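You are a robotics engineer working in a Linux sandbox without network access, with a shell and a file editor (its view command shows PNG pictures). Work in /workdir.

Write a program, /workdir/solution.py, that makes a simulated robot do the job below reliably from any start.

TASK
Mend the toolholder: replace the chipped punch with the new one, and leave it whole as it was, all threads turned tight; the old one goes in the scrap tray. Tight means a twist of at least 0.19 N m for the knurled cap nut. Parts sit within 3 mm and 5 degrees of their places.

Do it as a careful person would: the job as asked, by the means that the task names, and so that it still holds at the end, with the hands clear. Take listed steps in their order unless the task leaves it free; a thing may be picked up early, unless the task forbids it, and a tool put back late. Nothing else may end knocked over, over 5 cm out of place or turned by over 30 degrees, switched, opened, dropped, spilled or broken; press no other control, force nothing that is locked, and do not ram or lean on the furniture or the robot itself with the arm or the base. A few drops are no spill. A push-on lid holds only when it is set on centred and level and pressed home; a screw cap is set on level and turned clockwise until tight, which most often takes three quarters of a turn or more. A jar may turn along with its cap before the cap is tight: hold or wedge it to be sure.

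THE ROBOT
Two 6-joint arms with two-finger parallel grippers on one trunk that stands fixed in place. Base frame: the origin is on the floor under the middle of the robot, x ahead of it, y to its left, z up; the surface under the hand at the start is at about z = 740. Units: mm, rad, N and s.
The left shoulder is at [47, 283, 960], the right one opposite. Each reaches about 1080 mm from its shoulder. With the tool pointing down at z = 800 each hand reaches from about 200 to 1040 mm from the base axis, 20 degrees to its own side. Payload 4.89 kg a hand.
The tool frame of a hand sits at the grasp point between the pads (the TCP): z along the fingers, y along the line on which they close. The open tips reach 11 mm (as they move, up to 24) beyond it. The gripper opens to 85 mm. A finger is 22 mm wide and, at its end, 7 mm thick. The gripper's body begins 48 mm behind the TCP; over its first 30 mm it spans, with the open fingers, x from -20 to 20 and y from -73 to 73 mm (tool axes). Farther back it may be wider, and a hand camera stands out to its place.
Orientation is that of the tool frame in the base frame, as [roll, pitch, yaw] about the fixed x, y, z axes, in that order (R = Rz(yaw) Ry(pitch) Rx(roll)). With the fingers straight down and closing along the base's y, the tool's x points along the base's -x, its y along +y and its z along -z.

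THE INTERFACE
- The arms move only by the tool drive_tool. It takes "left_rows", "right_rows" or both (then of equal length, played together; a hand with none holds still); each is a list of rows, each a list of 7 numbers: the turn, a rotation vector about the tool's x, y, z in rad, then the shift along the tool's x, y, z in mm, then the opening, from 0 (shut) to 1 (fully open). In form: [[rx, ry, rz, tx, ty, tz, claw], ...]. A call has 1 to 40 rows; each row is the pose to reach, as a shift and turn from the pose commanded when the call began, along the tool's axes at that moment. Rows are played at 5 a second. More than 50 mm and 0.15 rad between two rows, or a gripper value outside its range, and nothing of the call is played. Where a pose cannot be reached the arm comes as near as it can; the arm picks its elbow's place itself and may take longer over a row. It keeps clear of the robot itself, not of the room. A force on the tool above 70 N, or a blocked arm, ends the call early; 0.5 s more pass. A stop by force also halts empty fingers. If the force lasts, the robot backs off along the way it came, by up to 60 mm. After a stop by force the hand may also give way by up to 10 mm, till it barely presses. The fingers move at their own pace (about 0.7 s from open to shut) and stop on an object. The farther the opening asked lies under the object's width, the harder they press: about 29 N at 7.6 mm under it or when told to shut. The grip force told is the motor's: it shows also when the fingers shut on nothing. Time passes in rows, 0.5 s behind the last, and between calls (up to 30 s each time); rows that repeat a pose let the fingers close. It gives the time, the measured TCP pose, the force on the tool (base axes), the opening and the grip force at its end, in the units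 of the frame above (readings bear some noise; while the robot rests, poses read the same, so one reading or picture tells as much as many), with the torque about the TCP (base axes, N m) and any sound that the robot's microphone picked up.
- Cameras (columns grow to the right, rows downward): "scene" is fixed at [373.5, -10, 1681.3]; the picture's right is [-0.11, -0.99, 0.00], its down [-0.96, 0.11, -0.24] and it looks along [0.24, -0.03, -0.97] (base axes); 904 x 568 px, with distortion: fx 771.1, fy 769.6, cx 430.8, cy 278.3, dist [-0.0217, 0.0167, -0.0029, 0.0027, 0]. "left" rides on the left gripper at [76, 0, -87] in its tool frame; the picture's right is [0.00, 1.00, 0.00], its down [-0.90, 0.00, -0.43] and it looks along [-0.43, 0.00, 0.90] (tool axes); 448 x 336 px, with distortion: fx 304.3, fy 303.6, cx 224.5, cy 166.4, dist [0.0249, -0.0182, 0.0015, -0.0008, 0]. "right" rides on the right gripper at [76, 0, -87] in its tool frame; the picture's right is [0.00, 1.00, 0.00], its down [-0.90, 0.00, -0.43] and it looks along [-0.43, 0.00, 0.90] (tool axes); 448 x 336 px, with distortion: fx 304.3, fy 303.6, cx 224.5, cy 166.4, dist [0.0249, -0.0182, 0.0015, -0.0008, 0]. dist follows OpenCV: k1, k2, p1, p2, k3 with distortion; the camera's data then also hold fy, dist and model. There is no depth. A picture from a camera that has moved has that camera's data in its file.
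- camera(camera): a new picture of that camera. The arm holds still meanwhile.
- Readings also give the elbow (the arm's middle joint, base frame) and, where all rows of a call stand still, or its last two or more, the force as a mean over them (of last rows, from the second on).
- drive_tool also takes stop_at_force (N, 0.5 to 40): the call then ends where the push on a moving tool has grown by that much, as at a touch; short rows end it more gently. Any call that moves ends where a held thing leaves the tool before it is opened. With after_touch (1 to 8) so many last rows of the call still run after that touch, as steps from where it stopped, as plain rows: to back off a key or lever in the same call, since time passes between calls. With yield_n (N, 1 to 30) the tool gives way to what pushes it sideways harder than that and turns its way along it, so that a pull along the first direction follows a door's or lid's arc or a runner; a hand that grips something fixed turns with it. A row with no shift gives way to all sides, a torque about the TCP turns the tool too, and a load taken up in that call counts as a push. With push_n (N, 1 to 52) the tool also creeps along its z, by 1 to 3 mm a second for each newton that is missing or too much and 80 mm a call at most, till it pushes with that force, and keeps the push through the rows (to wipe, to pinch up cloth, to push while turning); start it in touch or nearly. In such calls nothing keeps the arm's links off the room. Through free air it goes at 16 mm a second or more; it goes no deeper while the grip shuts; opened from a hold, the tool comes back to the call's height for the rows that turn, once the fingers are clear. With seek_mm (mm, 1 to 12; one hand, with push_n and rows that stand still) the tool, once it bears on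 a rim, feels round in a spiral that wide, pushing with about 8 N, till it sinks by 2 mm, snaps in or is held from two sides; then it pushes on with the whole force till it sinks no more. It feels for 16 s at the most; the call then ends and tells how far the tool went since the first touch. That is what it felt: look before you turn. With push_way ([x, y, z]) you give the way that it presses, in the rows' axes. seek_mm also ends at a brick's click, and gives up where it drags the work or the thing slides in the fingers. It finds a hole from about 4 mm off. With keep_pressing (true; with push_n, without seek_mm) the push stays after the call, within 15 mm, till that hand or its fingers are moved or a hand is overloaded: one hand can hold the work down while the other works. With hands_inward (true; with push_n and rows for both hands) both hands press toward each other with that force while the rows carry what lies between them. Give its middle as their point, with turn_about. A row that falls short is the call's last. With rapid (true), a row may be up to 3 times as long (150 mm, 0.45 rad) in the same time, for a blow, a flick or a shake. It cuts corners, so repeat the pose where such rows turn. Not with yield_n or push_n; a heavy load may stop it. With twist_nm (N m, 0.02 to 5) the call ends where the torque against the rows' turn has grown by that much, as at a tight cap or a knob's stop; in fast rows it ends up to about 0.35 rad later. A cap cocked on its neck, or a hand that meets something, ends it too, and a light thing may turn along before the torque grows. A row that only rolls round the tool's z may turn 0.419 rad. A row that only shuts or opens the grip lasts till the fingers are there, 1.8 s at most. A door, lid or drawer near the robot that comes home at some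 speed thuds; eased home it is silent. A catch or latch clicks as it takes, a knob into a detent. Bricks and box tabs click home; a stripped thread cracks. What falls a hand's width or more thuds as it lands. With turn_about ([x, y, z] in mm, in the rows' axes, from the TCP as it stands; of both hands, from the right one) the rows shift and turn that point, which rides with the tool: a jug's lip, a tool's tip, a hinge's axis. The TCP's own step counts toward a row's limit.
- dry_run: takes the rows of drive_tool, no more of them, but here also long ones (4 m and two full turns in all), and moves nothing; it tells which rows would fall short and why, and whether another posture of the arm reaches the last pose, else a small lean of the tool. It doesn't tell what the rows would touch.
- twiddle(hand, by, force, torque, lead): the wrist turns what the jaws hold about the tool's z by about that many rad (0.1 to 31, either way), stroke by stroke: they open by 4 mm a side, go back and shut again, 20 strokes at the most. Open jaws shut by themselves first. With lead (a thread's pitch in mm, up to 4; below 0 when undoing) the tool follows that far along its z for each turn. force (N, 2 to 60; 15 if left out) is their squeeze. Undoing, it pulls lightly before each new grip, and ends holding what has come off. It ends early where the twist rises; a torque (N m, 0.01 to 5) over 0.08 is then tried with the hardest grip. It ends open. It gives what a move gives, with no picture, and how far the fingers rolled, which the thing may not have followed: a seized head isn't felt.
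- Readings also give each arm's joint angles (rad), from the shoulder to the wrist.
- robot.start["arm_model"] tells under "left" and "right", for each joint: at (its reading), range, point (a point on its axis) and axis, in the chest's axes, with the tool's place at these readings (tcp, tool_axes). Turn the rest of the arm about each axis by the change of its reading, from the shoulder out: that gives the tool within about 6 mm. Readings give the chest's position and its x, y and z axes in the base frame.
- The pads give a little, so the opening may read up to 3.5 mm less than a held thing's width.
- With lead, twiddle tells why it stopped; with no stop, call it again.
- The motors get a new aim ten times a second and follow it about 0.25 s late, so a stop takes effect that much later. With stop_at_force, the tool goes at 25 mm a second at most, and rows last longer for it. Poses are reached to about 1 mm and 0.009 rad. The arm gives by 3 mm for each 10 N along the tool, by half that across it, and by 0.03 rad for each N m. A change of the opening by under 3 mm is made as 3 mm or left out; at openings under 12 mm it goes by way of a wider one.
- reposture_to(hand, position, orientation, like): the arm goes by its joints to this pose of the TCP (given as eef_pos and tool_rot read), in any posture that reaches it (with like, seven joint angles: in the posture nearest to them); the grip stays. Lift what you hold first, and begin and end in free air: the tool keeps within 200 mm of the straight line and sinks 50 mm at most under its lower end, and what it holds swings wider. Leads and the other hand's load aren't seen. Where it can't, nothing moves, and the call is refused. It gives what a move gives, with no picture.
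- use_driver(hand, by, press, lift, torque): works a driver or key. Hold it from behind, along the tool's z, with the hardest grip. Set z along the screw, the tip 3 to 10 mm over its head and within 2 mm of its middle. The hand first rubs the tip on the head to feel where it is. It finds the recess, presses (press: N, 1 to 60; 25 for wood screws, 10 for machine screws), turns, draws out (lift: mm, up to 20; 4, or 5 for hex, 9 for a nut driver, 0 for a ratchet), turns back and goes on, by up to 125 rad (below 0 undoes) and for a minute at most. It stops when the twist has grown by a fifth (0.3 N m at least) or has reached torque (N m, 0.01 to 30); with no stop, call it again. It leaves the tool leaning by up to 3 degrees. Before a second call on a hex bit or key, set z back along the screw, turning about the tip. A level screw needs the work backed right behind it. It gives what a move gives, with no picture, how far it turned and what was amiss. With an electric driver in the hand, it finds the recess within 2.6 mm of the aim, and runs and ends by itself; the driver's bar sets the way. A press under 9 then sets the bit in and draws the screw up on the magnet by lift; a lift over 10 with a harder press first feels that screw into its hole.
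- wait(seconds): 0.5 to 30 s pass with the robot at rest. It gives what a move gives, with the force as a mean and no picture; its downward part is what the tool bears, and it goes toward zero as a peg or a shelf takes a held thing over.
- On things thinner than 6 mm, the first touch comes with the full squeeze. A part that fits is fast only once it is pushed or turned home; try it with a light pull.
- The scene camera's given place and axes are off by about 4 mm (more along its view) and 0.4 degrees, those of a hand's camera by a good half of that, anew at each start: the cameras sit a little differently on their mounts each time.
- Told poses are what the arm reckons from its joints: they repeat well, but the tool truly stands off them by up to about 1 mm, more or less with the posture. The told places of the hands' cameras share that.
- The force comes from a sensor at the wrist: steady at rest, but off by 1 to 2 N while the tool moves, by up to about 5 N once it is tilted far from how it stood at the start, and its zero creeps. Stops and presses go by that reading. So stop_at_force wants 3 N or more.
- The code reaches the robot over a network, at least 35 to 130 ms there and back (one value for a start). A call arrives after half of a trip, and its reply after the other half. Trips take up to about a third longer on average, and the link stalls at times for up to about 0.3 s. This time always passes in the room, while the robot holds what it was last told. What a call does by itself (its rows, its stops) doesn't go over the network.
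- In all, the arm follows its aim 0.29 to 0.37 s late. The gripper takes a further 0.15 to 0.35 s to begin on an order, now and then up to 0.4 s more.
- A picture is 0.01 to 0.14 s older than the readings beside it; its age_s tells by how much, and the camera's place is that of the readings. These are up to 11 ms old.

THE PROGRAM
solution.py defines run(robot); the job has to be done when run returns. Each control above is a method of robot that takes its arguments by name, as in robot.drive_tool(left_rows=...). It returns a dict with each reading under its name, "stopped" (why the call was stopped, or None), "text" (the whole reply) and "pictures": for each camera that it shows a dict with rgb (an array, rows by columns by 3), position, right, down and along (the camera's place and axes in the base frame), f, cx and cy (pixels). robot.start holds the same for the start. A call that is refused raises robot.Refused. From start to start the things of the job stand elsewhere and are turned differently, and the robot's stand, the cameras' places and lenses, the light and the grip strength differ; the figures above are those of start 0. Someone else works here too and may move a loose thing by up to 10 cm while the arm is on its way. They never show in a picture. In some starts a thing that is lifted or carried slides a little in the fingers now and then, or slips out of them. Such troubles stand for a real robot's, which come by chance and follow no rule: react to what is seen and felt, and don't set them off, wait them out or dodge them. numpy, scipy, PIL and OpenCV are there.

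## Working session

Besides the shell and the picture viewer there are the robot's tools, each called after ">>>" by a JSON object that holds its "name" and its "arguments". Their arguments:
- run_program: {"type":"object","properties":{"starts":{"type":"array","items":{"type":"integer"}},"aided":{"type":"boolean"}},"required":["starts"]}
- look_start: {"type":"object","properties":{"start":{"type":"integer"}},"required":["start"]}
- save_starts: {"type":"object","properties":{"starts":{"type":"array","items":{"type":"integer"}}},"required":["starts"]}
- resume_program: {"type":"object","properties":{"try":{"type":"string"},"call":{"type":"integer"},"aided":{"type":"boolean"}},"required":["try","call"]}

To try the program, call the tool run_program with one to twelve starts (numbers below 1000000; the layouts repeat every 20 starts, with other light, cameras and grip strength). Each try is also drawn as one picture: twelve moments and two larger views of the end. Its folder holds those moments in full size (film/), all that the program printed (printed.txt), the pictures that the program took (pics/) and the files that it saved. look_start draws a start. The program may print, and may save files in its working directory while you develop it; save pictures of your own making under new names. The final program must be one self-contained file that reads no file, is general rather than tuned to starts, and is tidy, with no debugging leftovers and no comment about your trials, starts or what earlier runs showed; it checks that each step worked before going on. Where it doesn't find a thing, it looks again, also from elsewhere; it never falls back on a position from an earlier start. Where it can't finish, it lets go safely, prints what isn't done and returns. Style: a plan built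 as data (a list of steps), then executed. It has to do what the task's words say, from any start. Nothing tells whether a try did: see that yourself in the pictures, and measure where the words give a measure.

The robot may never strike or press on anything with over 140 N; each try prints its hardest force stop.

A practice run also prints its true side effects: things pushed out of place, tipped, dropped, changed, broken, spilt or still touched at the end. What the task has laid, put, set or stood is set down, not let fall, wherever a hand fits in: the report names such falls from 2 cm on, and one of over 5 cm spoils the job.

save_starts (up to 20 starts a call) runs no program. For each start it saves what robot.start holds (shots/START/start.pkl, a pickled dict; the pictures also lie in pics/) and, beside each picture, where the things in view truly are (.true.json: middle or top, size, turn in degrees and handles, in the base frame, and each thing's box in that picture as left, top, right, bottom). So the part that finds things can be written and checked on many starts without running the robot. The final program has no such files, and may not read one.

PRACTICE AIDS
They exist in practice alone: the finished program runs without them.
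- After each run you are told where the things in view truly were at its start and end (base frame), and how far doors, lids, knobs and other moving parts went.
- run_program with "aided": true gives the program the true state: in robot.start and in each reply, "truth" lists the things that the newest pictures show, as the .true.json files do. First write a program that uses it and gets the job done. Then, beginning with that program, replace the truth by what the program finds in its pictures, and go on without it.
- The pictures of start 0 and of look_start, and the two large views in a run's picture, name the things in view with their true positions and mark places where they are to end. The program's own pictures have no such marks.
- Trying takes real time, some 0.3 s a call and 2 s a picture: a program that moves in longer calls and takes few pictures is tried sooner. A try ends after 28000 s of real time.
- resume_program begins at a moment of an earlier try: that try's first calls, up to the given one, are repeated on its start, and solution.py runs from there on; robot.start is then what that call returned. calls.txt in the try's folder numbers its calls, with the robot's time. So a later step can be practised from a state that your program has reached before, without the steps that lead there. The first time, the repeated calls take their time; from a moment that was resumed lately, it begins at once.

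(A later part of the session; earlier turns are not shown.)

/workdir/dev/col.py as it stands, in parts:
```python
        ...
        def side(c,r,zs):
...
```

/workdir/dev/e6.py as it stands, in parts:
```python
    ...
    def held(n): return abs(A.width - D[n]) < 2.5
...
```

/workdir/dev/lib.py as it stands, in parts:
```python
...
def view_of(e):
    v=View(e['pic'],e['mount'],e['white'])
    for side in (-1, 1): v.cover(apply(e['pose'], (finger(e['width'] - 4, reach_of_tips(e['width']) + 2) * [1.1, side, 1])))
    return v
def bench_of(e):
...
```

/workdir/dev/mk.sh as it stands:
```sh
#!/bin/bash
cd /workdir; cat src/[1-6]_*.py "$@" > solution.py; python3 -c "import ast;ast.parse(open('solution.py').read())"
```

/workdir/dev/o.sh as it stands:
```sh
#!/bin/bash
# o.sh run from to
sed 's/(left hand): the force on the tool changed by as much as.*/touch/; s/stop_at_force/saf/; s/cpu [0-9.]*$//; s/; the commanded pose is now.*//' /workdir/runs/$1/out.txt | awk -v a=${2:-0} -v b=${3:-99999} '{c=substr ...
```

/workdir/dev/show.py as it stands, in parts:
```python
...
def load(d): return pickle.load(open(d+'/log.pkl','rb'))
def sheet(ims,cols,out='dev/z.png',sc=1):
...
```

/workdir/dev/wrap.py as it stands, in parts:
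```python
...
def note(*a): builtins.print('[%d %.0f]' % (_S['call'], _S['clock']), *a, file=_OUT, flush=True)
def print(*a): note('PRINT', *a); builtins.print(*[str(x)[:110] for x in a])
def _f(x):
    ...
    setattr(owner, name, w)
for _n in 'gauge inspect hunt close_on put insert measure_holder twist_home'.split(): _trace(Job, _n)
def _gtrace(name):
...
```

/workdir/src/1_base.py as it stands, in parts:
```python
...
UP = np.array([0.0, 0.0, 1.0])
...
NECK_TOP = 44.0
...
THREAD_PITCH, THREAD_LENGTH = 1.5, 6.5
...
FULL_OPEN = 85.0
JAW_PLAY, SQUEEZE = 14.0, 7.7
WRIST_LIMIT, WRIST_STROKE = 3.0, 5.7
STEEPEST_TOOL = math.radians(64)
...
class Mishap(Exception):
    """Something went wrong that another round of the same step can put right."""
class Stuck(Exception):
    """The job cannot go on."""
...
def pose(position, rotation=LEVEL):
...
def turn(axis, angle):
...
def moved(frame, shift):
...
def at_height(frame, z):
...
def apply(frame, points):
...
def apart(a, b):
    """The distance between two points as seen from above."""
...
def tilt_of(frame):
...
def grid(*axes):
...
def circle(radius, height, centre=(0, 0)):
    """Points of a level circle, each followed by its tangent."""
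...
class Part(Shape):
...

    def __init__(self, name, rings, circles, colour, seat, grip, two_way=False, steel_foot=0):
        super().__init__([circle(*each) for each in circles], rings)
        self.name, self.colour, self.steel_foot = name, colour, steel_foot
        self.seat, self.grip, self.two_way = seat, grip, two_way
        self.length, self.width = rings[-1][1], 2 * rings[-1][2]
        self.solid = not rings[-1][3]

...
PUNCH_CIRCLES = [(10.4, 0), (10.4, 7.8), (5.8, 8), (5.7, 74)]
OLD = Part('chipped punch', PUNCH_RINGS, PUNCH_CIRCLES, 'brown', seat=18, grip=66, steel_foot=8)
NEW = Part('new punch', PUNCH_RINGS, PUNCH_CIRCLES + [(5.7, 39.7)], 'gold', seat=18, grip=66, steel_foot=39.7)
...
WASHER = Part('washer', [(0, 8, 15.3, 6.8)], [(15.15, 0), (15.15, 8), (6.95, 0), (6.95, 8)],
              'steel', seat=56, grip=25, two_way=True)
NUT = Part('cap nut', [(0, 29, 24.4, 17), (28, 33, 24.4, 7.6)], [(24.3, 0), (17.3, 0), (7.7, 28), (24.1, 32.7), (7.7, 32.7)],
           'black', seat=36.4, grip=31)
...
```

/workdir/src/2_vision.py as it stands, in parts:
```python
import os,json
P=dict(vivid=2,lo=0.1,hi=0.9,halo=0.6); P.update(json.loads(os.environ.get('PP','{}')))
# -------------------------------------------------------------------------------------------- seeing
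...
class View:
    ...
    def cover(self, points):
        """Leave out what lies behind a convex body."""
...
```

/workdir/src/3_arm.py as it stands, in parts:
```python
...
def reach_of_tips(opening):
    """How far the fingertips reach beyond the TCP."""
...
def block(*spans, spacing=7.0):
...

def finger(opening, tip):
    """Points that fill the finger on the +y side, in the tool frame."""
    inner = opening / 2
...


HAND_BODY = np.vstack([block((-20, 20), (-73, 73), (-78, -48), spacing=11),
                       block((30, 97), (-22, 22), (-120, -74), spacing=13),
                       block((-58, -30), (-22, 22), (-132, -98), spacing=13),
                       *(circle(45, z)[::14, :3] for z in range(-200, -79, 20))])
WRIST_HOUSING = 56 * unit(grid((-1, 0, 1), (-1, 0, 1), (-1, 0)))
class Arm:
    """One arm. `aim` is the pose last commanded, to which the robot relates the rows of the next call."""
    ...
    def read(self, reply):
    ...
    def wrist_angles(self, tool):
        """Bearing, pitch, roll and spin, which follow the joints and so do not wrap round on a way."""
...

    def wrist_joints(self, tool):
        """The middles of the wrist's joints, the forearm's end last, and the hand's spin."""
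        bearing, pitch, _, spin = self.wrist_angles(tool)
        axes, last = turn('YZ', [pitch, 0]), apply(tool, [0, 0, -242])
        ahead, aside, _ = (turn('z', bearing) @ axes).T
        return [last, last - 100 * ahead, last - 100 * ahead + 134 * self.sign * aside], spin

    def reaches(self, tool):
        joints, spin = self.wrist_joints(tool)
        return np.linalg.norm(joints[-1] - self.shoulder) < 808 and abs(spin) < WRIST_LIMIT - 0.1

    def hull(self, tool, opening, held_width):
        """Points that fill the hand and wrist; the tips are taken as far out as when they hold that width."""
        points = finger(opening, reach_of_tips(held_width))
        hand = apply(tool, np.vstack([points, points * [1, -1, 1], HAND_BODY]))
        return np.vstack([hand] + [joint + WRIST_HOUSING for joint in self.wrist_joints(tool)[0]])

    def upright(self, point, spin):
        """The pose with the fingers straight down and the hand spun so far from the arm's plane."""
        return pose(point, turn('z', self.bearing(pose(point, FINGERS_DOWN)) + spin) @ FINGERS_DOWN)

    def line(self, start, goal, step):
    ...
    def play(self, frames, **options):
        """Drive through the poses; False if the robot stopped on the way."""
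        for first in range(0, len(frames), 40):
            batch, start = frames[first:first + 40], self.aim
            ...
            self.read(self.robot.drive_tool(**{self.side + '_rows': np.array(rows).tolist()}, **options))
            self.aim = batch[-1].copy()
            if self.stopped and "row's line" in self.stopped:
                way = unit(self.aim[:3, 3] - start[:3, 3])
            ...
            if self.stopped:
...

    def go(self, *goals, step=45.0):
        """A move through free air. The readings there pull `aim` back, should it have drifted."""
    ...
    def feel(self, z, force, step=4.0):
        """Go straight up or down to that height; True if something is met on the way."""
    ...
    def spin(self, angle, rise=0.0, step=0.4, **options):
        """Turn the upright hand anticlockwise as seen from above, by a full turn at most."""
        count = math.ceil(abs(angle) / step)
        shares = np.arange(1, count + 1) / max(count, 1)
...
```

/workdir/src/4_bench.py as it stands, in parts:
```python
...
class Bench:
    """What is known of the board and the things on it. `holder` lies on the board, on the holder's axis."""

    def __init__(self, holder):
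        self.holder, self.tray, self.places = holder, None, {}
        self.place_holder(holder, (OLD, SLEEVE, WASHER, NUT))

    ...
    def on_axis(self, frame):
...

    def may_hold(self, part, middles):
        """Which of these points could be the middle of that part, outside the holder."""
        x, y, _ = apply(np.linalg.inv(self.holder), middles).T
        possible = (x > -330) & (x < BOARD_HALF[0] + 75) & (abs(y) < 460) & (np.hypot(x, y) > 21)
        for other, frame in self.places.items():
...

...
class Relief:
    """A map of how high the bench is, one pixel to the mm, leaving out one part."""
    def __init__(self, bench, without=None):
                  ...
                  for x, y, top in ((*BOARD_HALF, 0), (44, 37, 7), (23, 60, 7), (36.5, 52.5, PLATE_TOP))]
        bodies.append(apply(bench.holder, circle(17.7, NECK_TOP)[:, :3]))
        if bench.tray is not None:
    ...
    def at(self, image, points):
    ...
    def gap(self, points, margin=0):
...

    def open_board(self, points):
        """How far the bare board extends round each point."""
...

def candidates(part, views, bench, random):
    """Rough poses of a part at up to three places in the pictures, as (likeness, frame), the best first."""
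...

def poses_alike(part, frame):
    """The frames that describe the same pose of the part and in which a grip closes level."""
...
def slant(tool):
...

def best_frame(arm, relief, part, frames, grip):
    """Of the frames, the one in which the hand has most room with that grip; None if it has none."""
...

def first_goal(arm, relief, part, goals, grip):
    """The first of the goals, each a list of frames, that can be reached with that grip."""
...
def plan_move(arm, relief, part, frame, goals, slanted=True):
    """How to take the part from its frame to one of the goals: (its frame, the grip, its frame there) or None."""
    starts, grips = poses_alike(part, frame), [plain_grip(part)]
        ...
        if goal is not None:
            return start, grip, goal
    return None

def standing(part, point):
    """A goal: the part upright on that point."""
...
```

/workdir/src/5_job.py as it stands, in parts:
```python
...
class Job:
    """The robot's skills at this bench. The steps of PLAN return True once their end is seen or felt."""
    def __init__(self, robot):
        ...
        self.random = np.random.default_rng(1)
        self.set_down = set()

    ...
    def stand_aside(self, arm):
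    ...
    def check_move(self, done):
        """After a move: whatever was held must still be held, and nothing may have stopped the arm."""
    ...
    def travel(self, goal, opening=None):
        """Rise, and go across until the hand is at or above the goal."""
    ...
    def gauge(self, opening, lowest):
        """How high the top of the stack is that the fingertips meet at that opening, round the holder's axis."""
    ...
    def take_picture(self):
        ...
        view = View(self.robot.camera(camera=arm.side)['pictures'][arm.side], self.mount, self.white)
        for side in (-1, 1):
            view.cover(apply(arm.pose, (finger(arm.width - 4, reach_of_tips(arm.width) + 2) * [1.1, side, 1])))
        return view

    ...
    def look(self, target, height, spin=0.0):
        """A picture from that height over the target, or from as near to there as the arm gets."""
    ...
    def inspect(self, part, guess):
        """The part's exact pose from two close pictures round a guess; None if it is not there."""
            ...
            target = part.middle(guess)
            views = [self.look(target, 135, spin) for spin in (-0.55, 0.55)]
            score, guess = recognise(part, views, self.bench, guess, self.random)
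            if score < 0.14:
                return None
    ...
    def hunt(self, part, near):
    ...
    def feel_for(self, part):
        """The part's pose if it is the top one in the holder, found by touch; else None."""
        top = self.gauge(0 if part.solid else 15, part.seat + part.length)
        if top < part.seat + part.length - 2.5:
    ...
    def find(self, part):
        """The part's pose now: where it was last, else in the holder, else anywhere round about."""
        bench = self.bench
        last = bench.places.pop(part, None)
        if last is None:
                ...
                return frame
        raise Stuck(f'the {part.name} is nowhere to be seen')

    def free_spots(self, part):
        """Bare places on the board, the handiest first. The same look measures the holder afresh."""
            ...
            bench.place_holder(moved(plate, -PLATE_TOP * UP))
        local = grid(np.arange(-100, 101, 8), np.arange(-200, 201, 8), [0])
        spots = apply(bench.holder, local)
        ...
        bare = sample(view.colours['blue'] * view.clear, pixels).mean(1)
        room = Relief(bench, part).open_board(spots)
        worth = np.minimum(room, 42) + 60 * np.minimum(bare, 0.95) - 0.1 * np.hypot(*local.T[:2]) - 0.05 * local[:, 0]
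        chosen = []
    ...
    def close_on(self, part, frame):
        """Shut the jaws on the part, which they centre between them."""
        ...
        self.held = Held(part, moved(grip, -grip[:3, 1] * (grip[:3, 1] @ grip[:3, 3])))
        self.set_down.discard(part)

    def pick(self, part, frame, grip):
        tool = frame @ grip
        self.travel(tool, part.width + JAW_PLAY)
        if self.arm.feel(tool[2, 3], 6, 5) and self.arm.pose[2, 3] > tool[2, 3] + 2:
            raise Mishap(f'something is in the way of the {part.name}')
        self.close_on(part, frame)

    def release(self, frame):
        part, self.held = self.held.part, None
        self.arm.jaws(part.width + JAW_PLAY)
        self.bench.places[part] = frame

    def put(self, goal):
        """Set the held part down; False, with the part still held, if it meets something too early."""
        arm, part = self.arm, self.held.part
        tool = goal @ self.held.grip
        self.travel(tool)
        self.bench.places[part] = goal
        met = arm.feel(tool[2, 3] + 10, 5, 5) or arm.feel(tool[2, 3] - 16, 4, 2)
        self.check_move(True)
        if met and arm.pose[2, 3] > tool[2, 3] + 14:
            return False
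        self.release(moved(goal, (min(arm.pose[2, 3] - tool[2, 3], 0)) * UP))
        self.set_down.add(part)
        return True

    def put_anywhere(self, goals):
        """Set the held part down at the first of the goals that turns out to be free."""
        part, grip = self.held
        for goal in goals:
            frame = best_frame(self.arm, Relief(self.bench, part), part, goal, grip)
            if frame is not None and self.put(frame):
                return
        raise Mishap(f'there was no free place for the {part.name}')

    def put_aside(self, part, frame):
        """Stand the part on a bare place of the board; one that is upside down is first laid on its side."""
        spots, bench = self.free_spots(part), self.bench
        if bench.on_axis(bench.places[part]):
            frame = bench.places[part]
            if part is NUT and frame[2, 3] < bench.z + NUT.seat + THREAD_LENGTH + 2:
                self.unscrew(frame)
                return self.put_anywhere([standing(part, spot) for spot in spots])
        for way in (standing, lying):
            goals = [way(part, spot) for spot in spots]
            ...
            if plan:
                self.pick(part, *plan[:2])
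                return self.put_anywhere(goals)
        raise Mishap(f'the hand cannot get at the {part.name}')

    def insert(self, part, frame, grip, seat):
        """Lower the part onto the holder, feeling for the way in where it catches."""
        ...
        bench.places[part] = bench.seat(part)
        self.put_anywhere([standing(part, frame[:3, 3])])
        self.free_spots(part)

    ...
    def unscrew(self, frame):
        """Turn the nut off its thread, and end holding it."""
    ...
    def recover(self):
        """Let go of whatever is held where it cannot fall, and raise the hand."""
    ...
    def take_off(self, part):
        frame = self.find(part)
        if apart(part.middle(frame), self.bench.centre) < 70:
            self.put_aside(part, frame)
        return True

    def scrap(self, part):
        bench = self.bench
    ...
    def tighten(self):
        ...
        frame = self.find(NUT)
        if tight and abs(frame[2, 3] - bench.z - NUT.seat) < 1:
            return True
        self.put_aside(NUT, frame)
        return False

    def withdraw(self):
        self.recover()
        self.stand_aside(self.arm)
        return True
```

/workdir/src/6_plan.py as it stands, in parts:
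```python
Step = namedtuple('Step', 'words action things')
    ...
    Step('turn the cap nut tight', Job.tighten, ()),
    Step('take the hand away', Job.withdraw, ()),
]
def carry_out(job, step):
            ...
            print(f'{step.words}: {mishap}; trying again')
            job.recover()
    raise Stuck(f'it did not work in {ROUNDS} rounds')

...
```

```bash
cd /workdir && python3 - <<'E'
def edit(p, pairs):
    s=open(p).read()
    for a,b in pairs:
        if isinstance(a,tuple):
            i=s.index(a[0]); j=s.index(a[1],i); s=s[:i]+b+s[j:]
        else:
            assert a in s,(p,a); s=s.replace(a,b)
    open(p,'w').write(s)
edit('src/1_base.py',[("JAW_PLAY, SQUEEZE = 14.0, 7.7","JAW_PLAY, SQUEEZE = 12.0, 7.7")])
edit('src/3_arm.py',[
(("def finger(","HAND_BODY"),'''def fingers(opening, tip):
    """Blocks of points that fill the fingers, in the tool frame; the first two are the tips."""
    inner = opening / 2
    blocks = [block((-11, 11), (inner, inner + 7.5), (tip - 12, tip)),
              block((-11, 11), (inner, inner + 17), (tip - 38, tip - 14)),
              block((-16, 16), (inner + 6, max(inner + 30, 55)), (-48, tip - 38), spacing=10)]
    return [each * [1, side, 1] for each in blocks for side in (-1, 1)]


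'''),
(("    def wrist_joints(","    def upright("),'''    def wrist_joints(self, tool):
        """The middles of the wrist's joints, the forearm's end last."""
        bearing, pitch = self.wrist_angles(tool)[:2]
        ahead, aside, _ = turn('ZY', [bearing, pitch]).T
        last = apply(tool, [0, 0, -242])
        return [last, last - 100 * ahead, last - 100 * ahead + 134 * self.sign * aside]

    def stretch(self, tool):
        return np.linalg.norm(self.wrist_joints(tool)[-1] - self.shoulder)

    def reaches(self, tool):
        return self.stretch(tool) < 808 and abs(self.wrist_angles(tool)[3]) < WRIST_LIMIT - 0.1

    def hull(self, tool, opening, held_width):
        """Points that fill the hand and wrist; the tips are taken as far out as when they hold that width."""
        hand = apply(tool, np.vstack(fingers(opening, reach_of_tips(held_width)) + [HAND_BODY]))
        return np.vstack([hand] + [joint + WRIST_HOUSING for joint in self.wrist_joints(tool)])

'''),
(("        count = math.ceil(abs(angle) / step)","\n\n\n"),'''        shares = np.linspace(0, 1, math.ceil(abs(angle) / step) + 1)[1:]
        return self.play([self.aim @ pose([0, 0, -rise * share], turn('z', -angle * share)) for share in shares], **options)
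'''),
(("        for first in range(0, len(frames), 40):","            self.aim = batch[-1]"),'''        planned = self.aim
        for first in range(0, len(frames), 40):
            start, back = self.aim, np.linalg.inv(planned)
            steps = [back @ frame for frame in frames[first:first + 40]]
            rows = [[*Rot.from_matrix(step[:3, :3]).as_rotvec(), *step[:3, 3], self.opening / FULL_OPEN] for step in steps]
            self.read(self.robot.drive_tool(**{self.side + '_rows': np.array(rows).tolist()}, **options))
'''),
("            self.aim = batch[-1].copy()\n","            planned, self.aim = planned @ steps[-1], start @ steps[-1]\n"),
])
edit('src/4_bench.py',[
("self.holder, self.tray, self.places = holder, None, {}","self.holder, self.tray, self.places, self.bumps = holder, None, {}, []"),
('''`holder` lies on the board, on the holder's axis."""''','''`holder` lies on the board, on the holder's axis;
    `bumps` are where the fingertips met something unforeseen."""'''),
("(np.hypot(x, y) > 21)","(part.solid | (np.hypot(x, y) > 10))"),
("    def may_hold(",'''    def covered(self, part):
        """Whether the holder holds something in this part's place or over it."""
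        return any(other is not part and other.width >= part.width and self.on_axis(frame)
                   for other, frame in self.places.items())

    def may_hold('''),
("        bodies.append(apply(bench.holder, circle(17.7, NECK_TOP)[:, :3]))","        bodies += [apply(bench.holder, circle(17.7, NECK_TOP)[:, :3]), *bench.bumps]"),
(("    def open_board(","def candidates("),'''    def openness(self, points, z):
        """How far each point is from anything higher than z."""
        return self.at(cv2.distanceTransform(np.uint8(self.z + self.maps[0] < z), cv2.DIST_L2, 5), points)


'''),
(("def best_frame(","def first_goal("),'''def ease(arm, relief, tool, opening, held_width):
    """How well the hand fits at a pose, by its room, its spin and the arm's stretch; 0 if it does not."""
    if slant(tool) > STEEPEST_TOOL or not arm.reaches(tool) or not arm.reaches(moved(tool, 95 * UP)):
        return 0
    room = relief.room(arm.hull(tool, opening, held_width))
    return room and room + 6 + tool[1, 1] - arm.stretch(tool) / 200


def best_frame(arm, relief, part, frames, grip):
    """Of the frames, the one in which the hand fits best with that grip; None if it fits in none."""
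    eases = [ease(arm, relief, frame @ grip, part.width + JAW_PLAY, part.width) for frame in frames]
    return frames[np.argmax(eases)] if max(eases) > 0 else None


'''),
("def standing(",'''def plan_drag(arm, relief, part, frame):
    """How to draw a part into the open with the shut fingertips on it: (the tool there, the shift) or None."""
    points, middle = apply(frame, part.hull), part.middle(frame)
    ways = np.array([turn('z', heading)[0] for heading in np.radians(np.arange(0, 360, 20))])
    paths = points + (ways[:, None] * np.array([6, 18, DRAG])[:, None])[:, :, None]
    openness = relief.openness(paths.reshape(-1, 3), points[:, 2].min() + 3).reshape(paths.shape[:3]).clip(0, 25)
    top = points[np.hypot(*(points - middle).T[:2]) < max(11, part.width / 2), 2].max()
    for way in ways[np.argsort(-(openness.min(2) + openness.mean(2)).sum(1))[:6]]:
        for ahead in (0, 5):
            point = [*(middle + ahead * way)[:2], top + reach_of_tips(0)]
            tools = [arm.upright(point, spin) for spin in np.linspace(-2.8, 2.8, 23)]
            eases = [min(ease(arm, relief, moved(tool, shift * way), 0, 0) for shift in (0, DRAG)) for tool in tools]
            if max(eases) > 0:
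                return tools[np.argmax(eases)], DRAG * way
    return None


def standing('''),
])
edit('src/1_base.py',[("WRIST_LIMIT,","DRAG = 32.0\nWRIST_LIMIT,")])
edit('src/5_job.py',[
("        self.set_down = set()","        self.set_down, self.setbacks = set(), 0"),
(("        for side in (-1, 1):\n            view.cover","        return view"),'''        for points in fingers(arm.width - 4, reach_of_tips(arm.width) + 2):
            view.cover(apply(arm.pose, points * [1.1, 1, 1]))
'''),
("views = [self.look(target, 135, spin) for spin in (-0.55, 0.55)]","views = [self.look(target, 135, (0, 0.9, -0.9)[self.setbacks % 3] + spin) for spin in (-0.55, 0.55)]"),
("            if score < 0.14:","            if score < part.doubt:"),
("        top = self.gauge(0 if part.solid","        if self.bench.covered(part):\n            return None\n        top = self.gauge(0 if part.solid"),
(("        last = bench.places.pop(part, None)","        raise Stuck(f'the {part.name} is nowhere"),'''        last = bench.places.get(part)
        near = bench.centre if last is None else part.middle(last)
        ways = [] if last is None else [lambda: self.inspect(part, last), lambda: self.feel_for(part)]
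        if apart(near, bench.centre) < 15:
            ways.reverse()
        for way in ways + [lambda: self.hunt(part, near)]:
            frame = way()
            if frame is not None:
                if apart(part.middle(frame), near) > 8:
                    bench.bumps.clear()
                bench.places[part] = frame
                return frame
'''),
("local = grid(np.arange(-100, 101, 8)","local = grid(np.arange(-92, 93, 8)"),
("room = Relief(bench, part).open_board(spots)","room = Relief(bench, part).openness(spots, bench.z + 1)"),
("np.minimum(room, 42)","np.minimum(room, 62)"),
("        self.set_down.discard(part)\n","        self.set_down.discard(part)\n        self.bench.bumps.clear()\n"),
(("    def pick(","    def release("),'''    def pick(self, part, frame, grip):
        arm, tool = self.arm, frame @ grip
        self.travel(tool, part.width + JAW_PLAY)
        if arm.feel(tool[2, 3], 6, 5) and arm.pose[2, 3] > tool[2, 3] + 2:
            if not self.bench.on_axis(frame):
                tips = fingers(arm.width, reach_of_tips(arm.width))[:2]
                self.bench.bumps += [apply(arm.pose, tip) - 12 * UP for tip in tips]
            raise Mishap(f'something is in the way of the {part.name}')
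        self.close_on(part, frame)

    def draw_clear(self, part, frame):
        """Slide a part that the jaws cannot get round into the open."""
        arm = self.arm
        self.bench.bumps.clear()
        plan = plan_drag(arm, Relief(self.bench, part), part, frame)
        if plan is None:
            raise Mishap(f'the hand cannot get at the {part.name}')
        tool, shift = plan
        self.travel(tool, 0)
        arm.feel(tool[2, 3] - 8, 4, 4)
        arm.play(arm.line(arm.aim, moved(arm.aim, shift), 4), push_n=4)
        self.bench.places[part] = moved(frame, 0.7 * shift)

'''),
(("    def put(","    def insert("),'''    def put(self, goal):
        """Lower the held part until it rests on something, and let go."""
        arm, part = self.arm, self.held.part
        tool = goal @ self.held.grip
        self.travel(tool)
        self.bench.places[part] = goal
        met = arm.feel(tool[2, 3] + 10, 5, 5) or arm.feel(tool[2, 3] - 16, 4, 2)
        self.check_move(True)
        if met and arm.pose[2, 3] < tool[2, 3] + 14:
            self.set_down.add(part)
        self.release(goal)

    def put_aside(self, part, frame):
        """Stand the part on a bare place of the board; one that is upside down is first laid on its side."""
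        spots, bench = self.free_spots(part), self.bench
        frame, relief = bench.places[part], Relief(bench, part)
        if part is NUT and bench.on_axis(frame) and frame[2, 3] < bench.z + NUT.seat + THREAD_LENGTH + 2:
            self.unscrew(frame)
            goal = first_goal(self.arm, relief, part, [standing(part, spot) for spot in spots], self.held.grip)
            if goal is None:
                raise Mishap('there is no free place for the cap nut')
            return self.put(goal)
        for way in (standing, lying):
            plan = plan_move(self.arm, relief, part, frame, [way(part, spot) for spot in spots])
            if plan:
                self.pick(part, plan.start, plan.grip)
                return self.put(plan.goal)
        if bench.on_axis(frame):
            raise Mishap(f'the hand cannot get at the {part.name}')
        self.draw_clear(part, frame)

'''),
("        self.put_anywhere([standing(part, frame[:3, 3])])\n","        self.put(frame)\n"),
("def put_aside(self, part, frame):","def put_aside(self, part):"),
("self.put_aside(part, frame)","self.put_aside(part)"),
("self.put_aside(NUT, frame)","self.put_aside(NUT)"),
(("        frame = self.find(part)\n        if apart(part.middle(frame), self.bench.centre) < 70","    def scrap("),'''        if apart(part.middle(self.find(part)), self.bench.centre) < 70:
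            self.put_aside(part)
        return apart(part.middle(self.bench.places[part]), self.bench.centre) >= 70

'''),
(("                self.pick(part, *plan[:2])\n                if not self.put(plan[2])","                return False"),'''                self.pick(part, plan.start, plan.grip)
                self.put(plan.goal)
'''),
("if tight and abs(frame[2, 3] - bench.z - NUT.seat) < 1:","if tight and -2 < frame[2, 3] - bench.z - NUT.seat < 1:"),
(("    def withdraw(","        self.stand_aside(self.arm)"),'''    def withdraw(self):
        self.check_move(self.arm.go(at_height(self.arm.aim, self.bench.z + 220)))
'''),
])
edit('src/4_bench.py',[("            return start, grip, goal","            return Move(start, grip, goal)"),
("def poses_alike(","Move = namedtuple('Move', 'start grip goal')\n\n\ndef poses_alike("),
("one of the goals: (its frame, the grip, its frame there) or None.","one of the goals, as a Move; None if there is no way.")])
edit('src/1_base.py',[("two_way=False, steel_foot=0):","two_way=False, steel_foot=0, doubt=0.15):"),
("self.name, self.colour, self.steel_foot = name, colour, steel_foot","self.name, self.colour, self.steel_foot, self.doubt = name, colour, steel_foot, doubt"),
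("seat=56, grip=25, two_way=True","seat=56, grip=25, two_way=True, doubt=0.3"),
("steel_foot=8)","steel_foot=8, doubt=0.2)")])
edit('src/6_plan.py',[("    Step('take the hand away'","    Step('see that the chipped punch still lies in the tray', Job.scrap, (OLD,)),\n    Step('take the hand away'"),
("            job.recover()\n    raise","            job.setbacks += 1\n            job.recover()\n    raise")])
edit('dev/lib.py',[("    for side in (-1, 1): v.cover(apply(e['pose'], (finger(e['width'] - 4, reach_of_tips(e['width']) + 2) * [1.1, side, 1])))","    for q in fingers(e['width'] - 4, reach_of_tips(e['width']) + 2): v.cover(apply(e['pose'], q * [1.1, 1, 1]))")])
edit('dev/wrap.py',[("close_on put insert","close_on put draw_clear insert")])
edit('src/2_vision.py',[("vivid=2,","vivid=1.3,")])
E
cat > dev/t9.py <<'E'
from lib import *
class R: start=pickle.load(open('shots/1/start.pkl','rb'))
arm=Arm(R,'left'); ims=[]
for d in ('012_start1','012_start4'):
    L=load('runs/'+d); e=[e for e in L if e.get('asks')][-1]; b=bench_of(e); f=b.places[WASHER]; rel=Relief(b,WASHER)
    t=time.process_time(); print(plan_move(arm,rel,WASHER,f,[standing(WASHER,b.centre+[-90,140,0])]), time.process_time()-t)
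    t=time.process_time(); print(plan_drag(arm,rel,WASHER,f), time.process_time()-t)
    v=view_of(e); im=e['pic']['rgb'].copy(); im[v.clear==0]=im[v.clear==0]//2+[0,60,0]; ims.append(im)
sheet(ims,2)
E
python3 dev/t9.py
```

```text
Traceback (most recent call last):
  File "/workdir/dev/t9.py", line 5, in <module>
    L=load('runs/'+d); e=[e for e in L if e.get('asks')][-1]; b=bench_of(e); f=b.places[WASHER]; rel=Relief(b,WASHER)
                                                                               ~~~~~~~~^^^^^^^^
KeyError: <lib.Part object at 0x7ff9655e88a0>
```

View /workdir/dev/z.png

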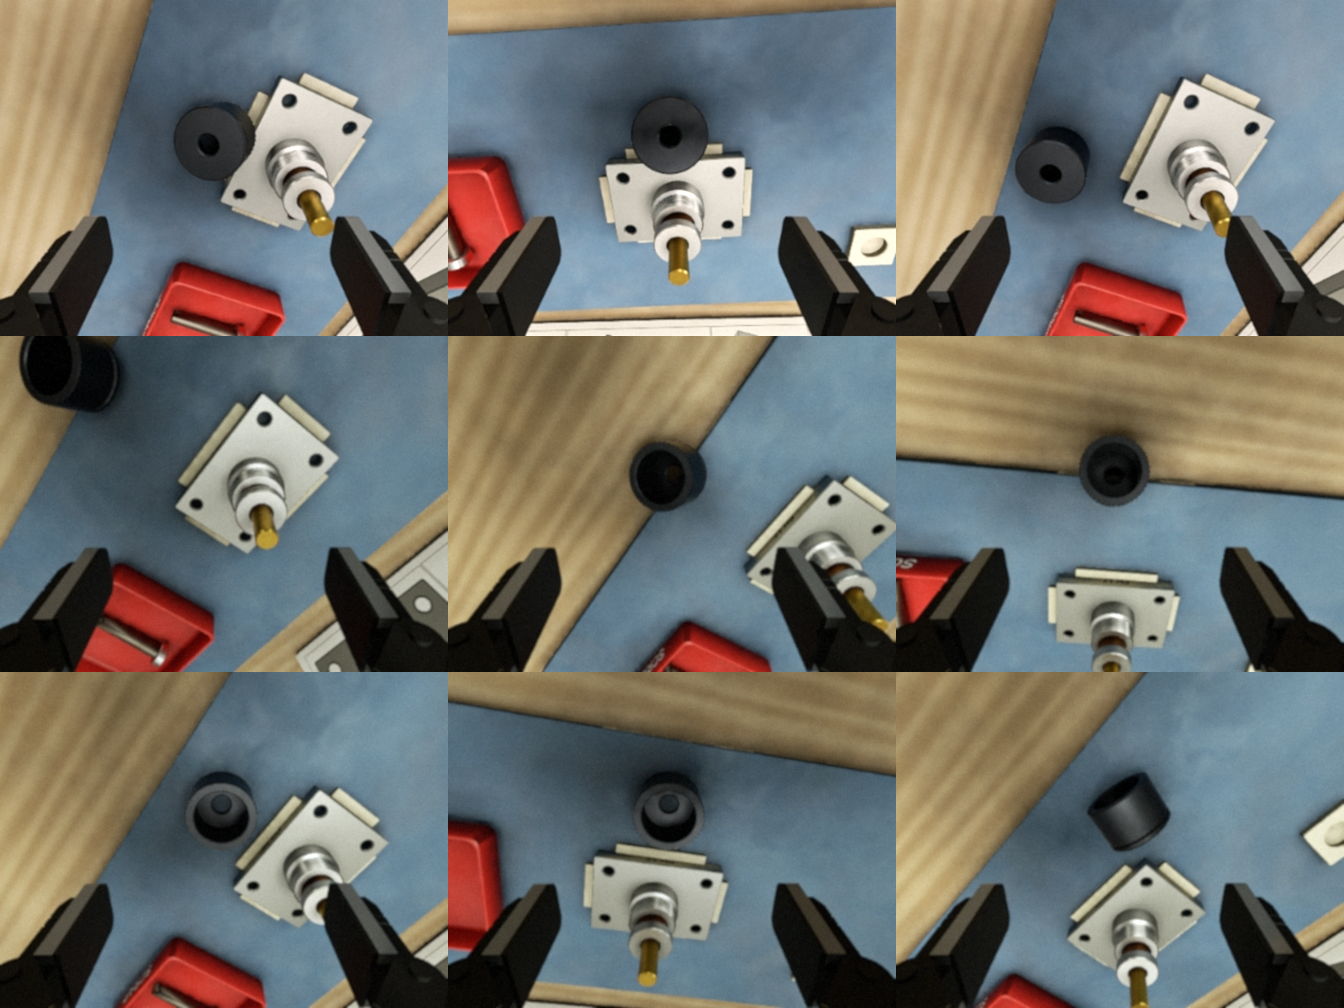

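```bash
cd /workdir && sed -i "s/e=\[e for e in L if e.get('asks')\]\[-1\]/e=L[-1]/" dev/t9.py && python3 dev/t9.py && python3 -c "
import cv2; im=cv2.imread('dev/z.png'); cv2.imwrite('dev/z.png',im[150:])"
```

```text
None 3.9696090589999997
(array([[ -0.17,  -0.99,   0.  , 601.93],
       [ -0.99,   0.17,   0.  ,  60.07],
       [  0.  ,   0.  ,  -1.  , 783.81],
       [  0.  ,   0.  ,   0.  ,   1.  ]]), array([-24.51,  20.57,   0.  ])) 0.06968043999999995
None 0.5519949399999993
(array([[ -1.  ,  -0.01,   0.  , 616.06],
       [ -0.01,   1.  ,   0.  , 145.11],
       [  0.  ,   0.  ,  -1.  , 801.81],
       [  0.  ,   0.  ,   0.  ,   1.  ]]), array([-24.51,  20.57,   0.  ])) 0.06551497999999967
```

View /workdir/dev/z.png

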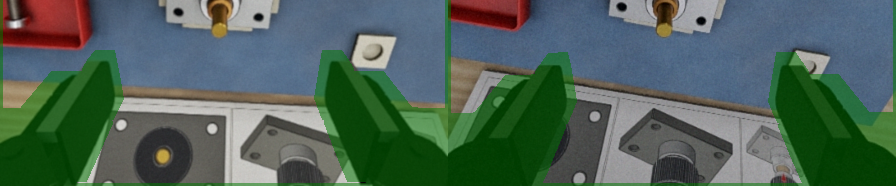

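```bash
cd /workdir && cat > dev/inj.py <<'E'

_R = np.random.default_rng(); _DONE = {}
def inject(robot, k):
    job = _S.get('job')
    if not job or not job.held or 'push_n' in k: return k
    key = job.arm.side + '_rows'; rows = np.array(k[key]); name = job.held.part.name
    way = job.arm.aim[:3, :3] @ rows[-1, 3:6]
    chance = 0.55 if np.hypot(*way[:2]) > 30 else 0.1 if way[2] > 30 else 0
    tag = (name, _S['step'])
    if len(rows) < 3 or _DONE.get(tag, 0) >= 1 or _R.random() > chance: return k
    _DONE[tag] = _DONE.get(tag, 0) + 1
    cut = _R.integers(1, len(rows))
    rows = rows[:cut + 1]
    rows[-1] = rows[-2]; rows[-1, 6] = min(1, (job.held.part.width + 8) / 85)
    note('INJECT drop', name, cut)
    if _R.random() < 0.6:
        rows[-1, :2] += _R.normal(size=2).clip(-1, 1) * 0.09; rows[-2, 6] = rows[-1, 6]
    _S['cut'] = True
    return dict(k, **{key: rows.tolist()})
_find = Job.find
def _moved_find(self, part):
    f = _find(self, part)
    if not self.bench.on_axis(f) and _R.random() < 0.12 and tilt_of(f) < 0.01 and 'find' not in _S['step']:
        g = moved(f, np.r_[_R.uniform(-70, 70, 2), 0])
        if abs(Relief(self.bench, part).gap(apply(g, part.hull), 6)) < 2:
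            note('INJECT moved', part.name, _f(g)); self.bench.places[part] = f = g
    return f
Job.find = _moved_find
E
sed -i "s/^def print(\*a): .*/def print(*a):\n    note('PRINT', *a)\n    if 'trying again' not in a[0]: builtins.print(*[str(x)[:110] for x in a])/" dev/wrap.py
cat > dev/sum.sh <<'E'
#!/bin/bash
for d in /workdir/runs/$1_*; do echo "#### $(basename $d)"; /workdir/dev/o.sh $(basename $d) | grep -E "INJECT|PRINT|draw_clear|hunt|Error|SHORT|-> None *$|inspect.* t[1-9]" | grep -vE "close_on|insert |put .* -> None|hunt new punch|slipped out" | sed 's/; trying again//; s/PRINT//' | cut -c1-175; done
E
chmod +x dev/sum.sh; dev/mk.sh dev/wrap.py dev/inj.py
```

```text
(no output)
```

>>> {"name": "run_program", "arguments": {"starts": [6,7,9,18], "aided": true}}

```text
start 6: the program ran to its end; ended at 660 s after 341 calls; force stops 0; side effects: none; picture: runs/013_start6/film.png
truly, at the start (base frame, mm): punch middle [725.0, -50.0, 789.0], turned -1.0 degrees; knurled cap nut middle [660.0, -40.0, 805.0], turned -90.0 degrees; chipped punch middle [660.0, -40.0, 807.0], turned -90.0 degrees; holder scrap top [670.0, -235.0, 756.0], turned -90.0 degrees; scrap tray middle [670.0, -235.0, 766.0], turned -90.0 degrees; toolholder middle [660.0, -40.0, 774.0], turned -90.0 degrees; toolholder board middle [660.0, -40.0, 749.0], turned -90.0 degrees; cloth middle [576.0, -720.0, 761.0], its own corners [[486.0, -805.0, 750.0], [486.0, -699.0, 747.0], [654.0, -715.0, 741.0], [588.0, -823.0, 746.0]], 23% lying open
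truly, at the end (base frame, mm): punch middle [751.0, -111.0, 761.0], turned -106.0 degrees; clamping sleeve middle [662.0, 86.0, 767.0], turned -98.0 degrees; thrust washer middle [603.0, -91.0, 756.0], turned -100.0 degrees; knurled cap nut middle [574.0, 53.0, 768.0], turned -60.0 degrees; chipped punch middle [669.0, -236.0, 764.0], turned 89.0 degrees; holder scrap top [670.0, -235.0, 756.0], turned -90.0 degrees; toolholder middle [659.0, -41.0, 774.0], turned -89.0 degrees; toolholder board middle [659.0, -40.0, 749.0], turned -90.0 degrees; toolholder leaflet middle [914.0, -49.0, 873.0], turned -88.0 degrees; scrap tray middle [670.0, -235.0, 766.0], turned -90.0 degrees; cloth middle [576.0, -720.0, 761.0], its own corners [[486.0, -805.0, 750.0], [486.0, -699.0, 747.0], [654.0, -715.0, 741.0], [588.0, -823.0, 746.0]], 23% lying open
Stopped, because it did not work in 12 rounds. Not done: put in the new punch; put the sleeve back; put the washer back; set the cap nut on; turn the cap nut tight; se

start 7: the program ran to its end; ended at 676 s after 333 calls; force stops 0; side effects: none; picture: runs/013_start7/film.png
truly, at the start (base frame, mm): punch middle [729.0, 80.0, 789.0], turned -56.0 degrees; knurled cap nut middle [710.0, -90.0, 805.0], turned -90.0 degrees; chipped punch middle [710.0, -90.0, 807.0], turned -90.0 degrees; holder scrap top [720.0, -285.0, 756.0], turned -90.0 degrees; scrap tray middle [720.0, -285.0, 766.0], turned -90.0 degrees; toolholder middle [710.0, -90.0, 774.0], turned -90.0 degrees; toolholder board middle [710.0, -90.0, 749.0], turned -90.0 degrees; cloth middle [626.0, -770.0, 761.0], its own corners [[536.0, -855.0, 750.0], [536.0, -749.0, 747.0], [704.0, -765.0, 741.0], [638.0, -873.0, 746.0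]], 23% lying open
truly, at the end (base frame, mm): punch middle [710.0, -89.0, 807.0], turned -57.0 degrees; knurled cap nut middle [710.0, -90.0, 804.0], turned -151.0 degrees; chipped punch middle [720.0, -283.0, 764.0], turned -96.0 degrees; holder scrap top [720.0, -285.0, 756.0], turned -90.0 degrees; cloth middle [626.0, -770.0, 761.0], its own corners [[536.0, -855.0, 750.0], [536.0, -749.0, 747.0], [704.0, -765.0, 741.0], [638.0, -873.0, 746.0]], 23% lying open
The toolholder is mended.

start 9: the program ran to its end; ended at 393 s after 217 calls; force stops 0; side effects: none; picture: runs/013_start9/film.png
truly, at the start (base frame, mm): punch middle [732.0, 219.0, 789.0], turned 76.0 degrees; knurled cap nut middle [610.0, 10.0, 805.0], turned -90.0 degrees; chipped punch middle [610.0, 10.0, 807.0], turned -90.0 degrees; holder scrap top [620.0, -185.0, 756.0], turned -90.0 degrees; scrap tray middle [620.0, -185.0, 766.0], turned -90.0 degrees; toolholder leaflet middle [859.0, -58.0, 873.0], turned -90.0 degrees; toolholder middle [610.0, 10.0, 774.0], turned -90.0 degrees; toolholder board middle [610.0, 10.0, 749.0], turned -90.0 degrees
truly, at the end (base frame, mm): punch middle [732.0, 219.0, 789.0], turned 76.0 degrees; clamping sleeve middle [589.0, 181.0, 763.0], turned -173.0 degrees; thrust washer middle [520.0, -71.0, 756.0], turned -86.0 degrees; knurled cap nut middle [519.0, 90.0, 768.0], turned -29.0 degrees; chipped punch middle [619.0, 4.0, 813.0], turned -88.0 degrees; scrap tray middle [620.0, -185.0, 766.0], turned -90.0 degrees; toolholder middle [610.0, 10.0, 774.0], turned -89.0 degrees; cloth middle [526.0, -670.0, 761.0], its own corners [[436.0, -755.0, 750.0], [436.0, -649.0, 747.0], [604.0, -665.0, 741.0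], [538.0, -773.0, 746.0]], 23% lying open; toolholder board middle [610.0, 10.0, 749.0], turned -90.0 degrees; toolholder leaflet middle [859.0, -58.0, 873.0], turned -90.0 degrees
Stopped, because the chipped punch is nowhere to be seen. Not done: lay the chipped punch in the scrap tray; put in the new punch; put the sleeve back; put the washer back; set t

start 18: the program ran to its end; ended at 281 s after 170 calls; force stops 0; side effects: none; picture: runs/013_start18/film.png
truly, at the start (base frame, mm): punch middle [775.0, 205.0, 771.0], turned -17.0 degrees; knurled cap nut middle [610.0, 10.0, 805.0], turned -90.0 degrees; chipped punch middle [610.0, 10.0, 807.0], turned -90.0 degrees; holder scrap top [620.0, -185.0, 756.0], turned -90.0 degrees; scrap tray middle [620.0, -185.0, 766.0], turned -90.0 degrees; toolholder middle [610.0, 10.0, 774.0], turned -90.0 degrees; toolholder board middle [610.0, 10.0, 749.0], turned -90.0 degrees
truly, at the end (base frame, mm): punch middle [775.0, 205.0, 771.0], turned -17.0 degrees; knurled cap nut middle [611.0, 16.0, 828.0], turned 53.0 degrees; holder scrap top [620.0, -185.0, 756.0], turned -90.0 degrees; toolholder middle [611.0, 9.0, 774.0], turned -90.0 degrees; toolholder board middle [610.0, 10.0, 749.0], turned -90.0 degrees; scrap tray middle [620.0, -185.0, 766.0], turned -90.0 degrees; toolholder leaflet middle [876.0, 10.0, 873.0], turned -90.0 degrees; cloth middle [526.0, -670.0, 761.0], its own corners [[436.0, -755.0, 750.0], [436.0, -649.0, 747.0], [604.0, -664.0, 741.0], [538.0, -773.0, 746.0]], 23% lying open
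Stopped, because it did not work in 12 rounds. Not done: unscrew the cap nut and put it aside; take off the washer; take off the sleeve; lay the chipped punch in the s
```

```bash
cd /workdir && dev/sum.sh 013
```

```text
#### 013_start18
[22 36] inspect new punch [749.3 204.4 747.3] t71 -> [747.6 204.2 747.2] t48 TRUE [775.0, 205.0, 771.0] t49 err [ 0.2 -0.7  0.9] 
[52 110] INJECT drop cap nut 2
[92 166]  unscrew the cap nut and put it aside: the jaws did not close on the cap nut
[122 211]  unscrew the cap nut and put it aside: the jaws did not close on the cap nut
[170 281]  Stopped, because it did not work in 12 rounds. Not done: unscrew the cap nut and put it aside; take off the washer; take off the sleeve; lay the chipped punch in th
#### 013_start6
[22 34] inspect new punch [725.5 -50.7 751.9] t1 -> [724.6 -50.6 752.1] t0 TRUE [725.0, -50.0, 789.0] t0 err [-0.4 -0.6  0.1] 
[51 106] INJECT drop cap nut 8
[64 138]  unscrew the cap nut and put it aside: the arm was stopped: stopped in row 3 touch
[77 168]  unscrew the cap nut and put it aside: the arm was stopped: stopped in row 3 touch
[90 197]  unscrew the cap nut and put it aside: the arm was stopped: stopped in row 3 touch
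[117 260] INJECT drop washer 3
[124 272] inspect washer [603.8 -90.4 752.5] t1 -> [602.7 -91.3 752.1] t0 TRUE [603.0, -91.0, 756.0] t0 err [-0.3 -0.3  0.1] 
[157 348] inspect chipped punch [ 705.7 -235.8  767.1] t94 -> [ 705.4 -237.9  764.5] t94 TRUE [669.0, -236.0, 764.0] t94 err [-0.6 -1.5 -2. ] 
[168 366] INJECT drop new punch 1
[179 382] inspect new punch [702.4 -46.9 759.1] t0 -> [746.1 -44.9 760.7] t94 TRUE [783.0, -44.0, 759.0] t97 err [ 0.  -0.6 -0.8] 
[194 407] inspect new punch [712.7  39.9 763.1] t94 -> [712.7  40.2 763.1] t94 TRUE [750.0, 40.0, 760.0] t94 err [-0.4 -0.4  0.5] 
[211 435] inspect new punch [ 714.6 -111.2  763.1] t94 -> [716.3 -36.9 760.6] t94 TRUE [753.0, -36.0, 761.0] t94 err [ 0.2 -0.1 -2.9] 
[226 460] inspect new punch [712.7  39.7 763.1] t94 -> [713.4  41.4 760.8] t94 TRUE [750.0, 41.0, 761.0] t94 err [ 0.3 -0.2 -2.7] 
[241 485] inspect new punch [ 714.5 -112.3  763.1] t94 -> [ 714.1 -112.   763.1] t94 TRUE [751.0, -112.0, 760.0] t94 err [ 0.  -0.4  0.5] 
[256 510] inspect new punch [712.8  39.9 763.1] t94 -> [713.7  39.1 759.1] t94 TRUE [750.0, 39.0, 760.0] t94 err [ 0.6 -0.1 -3.4] 
[271 537] inspect new punch [ 714.5 -112.2  763.1] t94 -> [ 713.6 -112.8  763.1] t94 TRUE [751.0, -113.0, 760.0] t94 err [-0.5 -0.1  0.5] 
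[286 563] inspect new punch [712.8  39.8 763.1] t94 -> [713.9  39.7 759. ] t94 TRUE [750.0, 40.0, 760.0] t94 err [ 0.8 -0.7 -3.5] 
[301 590] inspect new punch [ 714.5 -112.3  763.1] t94 -> [ 713.6 -112.7  763.1] t94 TRUE [751.0, -112.0, 760.0] t94 err [-0.5 -0.9  0.5] 
[316 616] inspect new punch [712.9  39.7 763.1] t94 -> [712.9  39.9 758.7] t94 TRUE [749.0, 40.0, 760.0] t94 err [ 0.8 -0.1 -3.9] 
[331 642] inspect new punch [ 714.7 -112.3  763.1] t94 -> [ 714.  -112.4  763.1] t94 TRUE [751.0, -113.0, 760.0] t94 err [-0.1  0.1  0.5] 
[341 660]  Stopped, because it did not work in 12 rounds. Not done: put in the new punch; put the sleeve back; put the washer back; set the cap nut on; turn the cap nut tight;
#### 013_start7
[22 34] inspect new punch [729.7  81.7 751.7] t1 -> [728.8  80.3 751.9] t0 TRUE [729.0, 80.0, 789.0] t0 err [-0.2  0.3 -0.1] 
[66 139] INJECT drop washer 2
[73 148] inspect washer [ 672.5 -121.5  765.9] t0 -> [ 669.9 -123.9  763.5] t40 TRUE [667.0, -124.0, 765.0] t43 err [0.3 0.1 1.5] 
[108 222] INJECT drop chipped punch 7
[116 235] inspect chipped punch [ 715.1 -123.3  771.2] t31 -> [ 716.6 -124.4  765.9] t0 TRUE [717.0, -125.0, 803.0] t0 err [-0.4  0.6 -0.1] 
[133 277] inspect chipped punch [ 753.7 -283.2  766.9] t94 -> [ 757.1 -284.1  766.9] t94 TRUE [720.0, -283.0, 764.0] t94 err [ 0.2 -1.1  0.3] 
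[140 285] INJECT moved new punch [692.8  77.7 751.9] t0
[143 293]  put in the new punch: the jaws did not close on the new punch
[182 361] INJECT drop sleeve 1
[189 372] inspect sleeve [779.1 -31.1 752.9] t5 -> [786.3 -29.1 751.9] t0 TRUE [787.0, -30.0, 767.0] t0 err [-0.7  0.9 -0.1] 
[208 419] INJECT drop washer 2
[215 429] inspect washer [ 654.1 -137.2  752.6] t3 -> [ 658.5 -133.9  756.1] t16 TRUE [657.0, -134.0, 759.0] t11 err [ 0.5 -0.1  0.9] 
[245 486] INJECT moved cap nut [694.1  22.9 751.9] t0
[248 495]  set the cap nut on: the jaws did not close on the cap nut
[262 520] INJECT drop cap nut 4
[328 667] inspect chipped punch [ 757.1 -284.1  766.9] t94 -> [ 757.1 -283.7  766.9] t94 TRUE [720.0, -283.0, 764.0] t94 err [ 0.2 -0.6  0.3] 
[333 676]  The toolholder is mended.
#### 013_start9
[75 147] INJECT drop washer 6
[101 202] INJECT drop sleeve 5
[112 220] inspect sleeve [593.6 139.8 752.7] t4 -> [587.6 195.5 762.2] t90 TRUE [589.0, 181.0, 763.0] t90 err [ 0.6 -0.4 -0.8] 
[121 240] INJECT drop chipped punch 6
[131 257] inspect chipped punch [610.1  10.5 769.9] t0 -> None  
[137 265] inspect chipped punch [613.3   9.2 768.9] t16 -> None  
[141 271] inspect chipped punch [666.9 -13.  758.9] t39 -> None  
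[145 278] inspect chipped punch [765.3 -58.5 769.6] t112 -> None  
[151 287] inspect chipped punch [812.8  18.9 752.7] t58 -> None  
[159 298] inspect chipped punch [719.9 -50.1 768.5] t96 -> None  
[165 307] inspect chipped punch [ 793.9 -117.1  751.1] t94 -> None  
[169 314] inspect chipped punch [ 475.2 -274.3  752.3] t96 -> None  
[175 325] inspect chipped punch [589.6 188.  755.2] t19 -> None  
[181 334] inspect chipped punch [ 832.1 -280.   764.9] t101 -> None  
[185 341] inspect chipped punch [ 725.1 -268.5  759.9] t48 -> None  
[189 348] inspect chipped punch [ 472.8 -285.3  754. ] t98 -> None  
[201 366] inspect chipped punch [607.1  -3.5 775.2] t78 -> None  
[213 385] inspect chipped punch [629.1  62.5 758.5] t61 -> None  
[215 391] hunt chipped punch [610.1  10.5 806.9] -> None  
[217 393]  Stopped, because the chipped punch is nowhere to be seen. Not done: lay the chipped punch in the scrap tray; put in the new punch; put the sleeve back; put the wash
```

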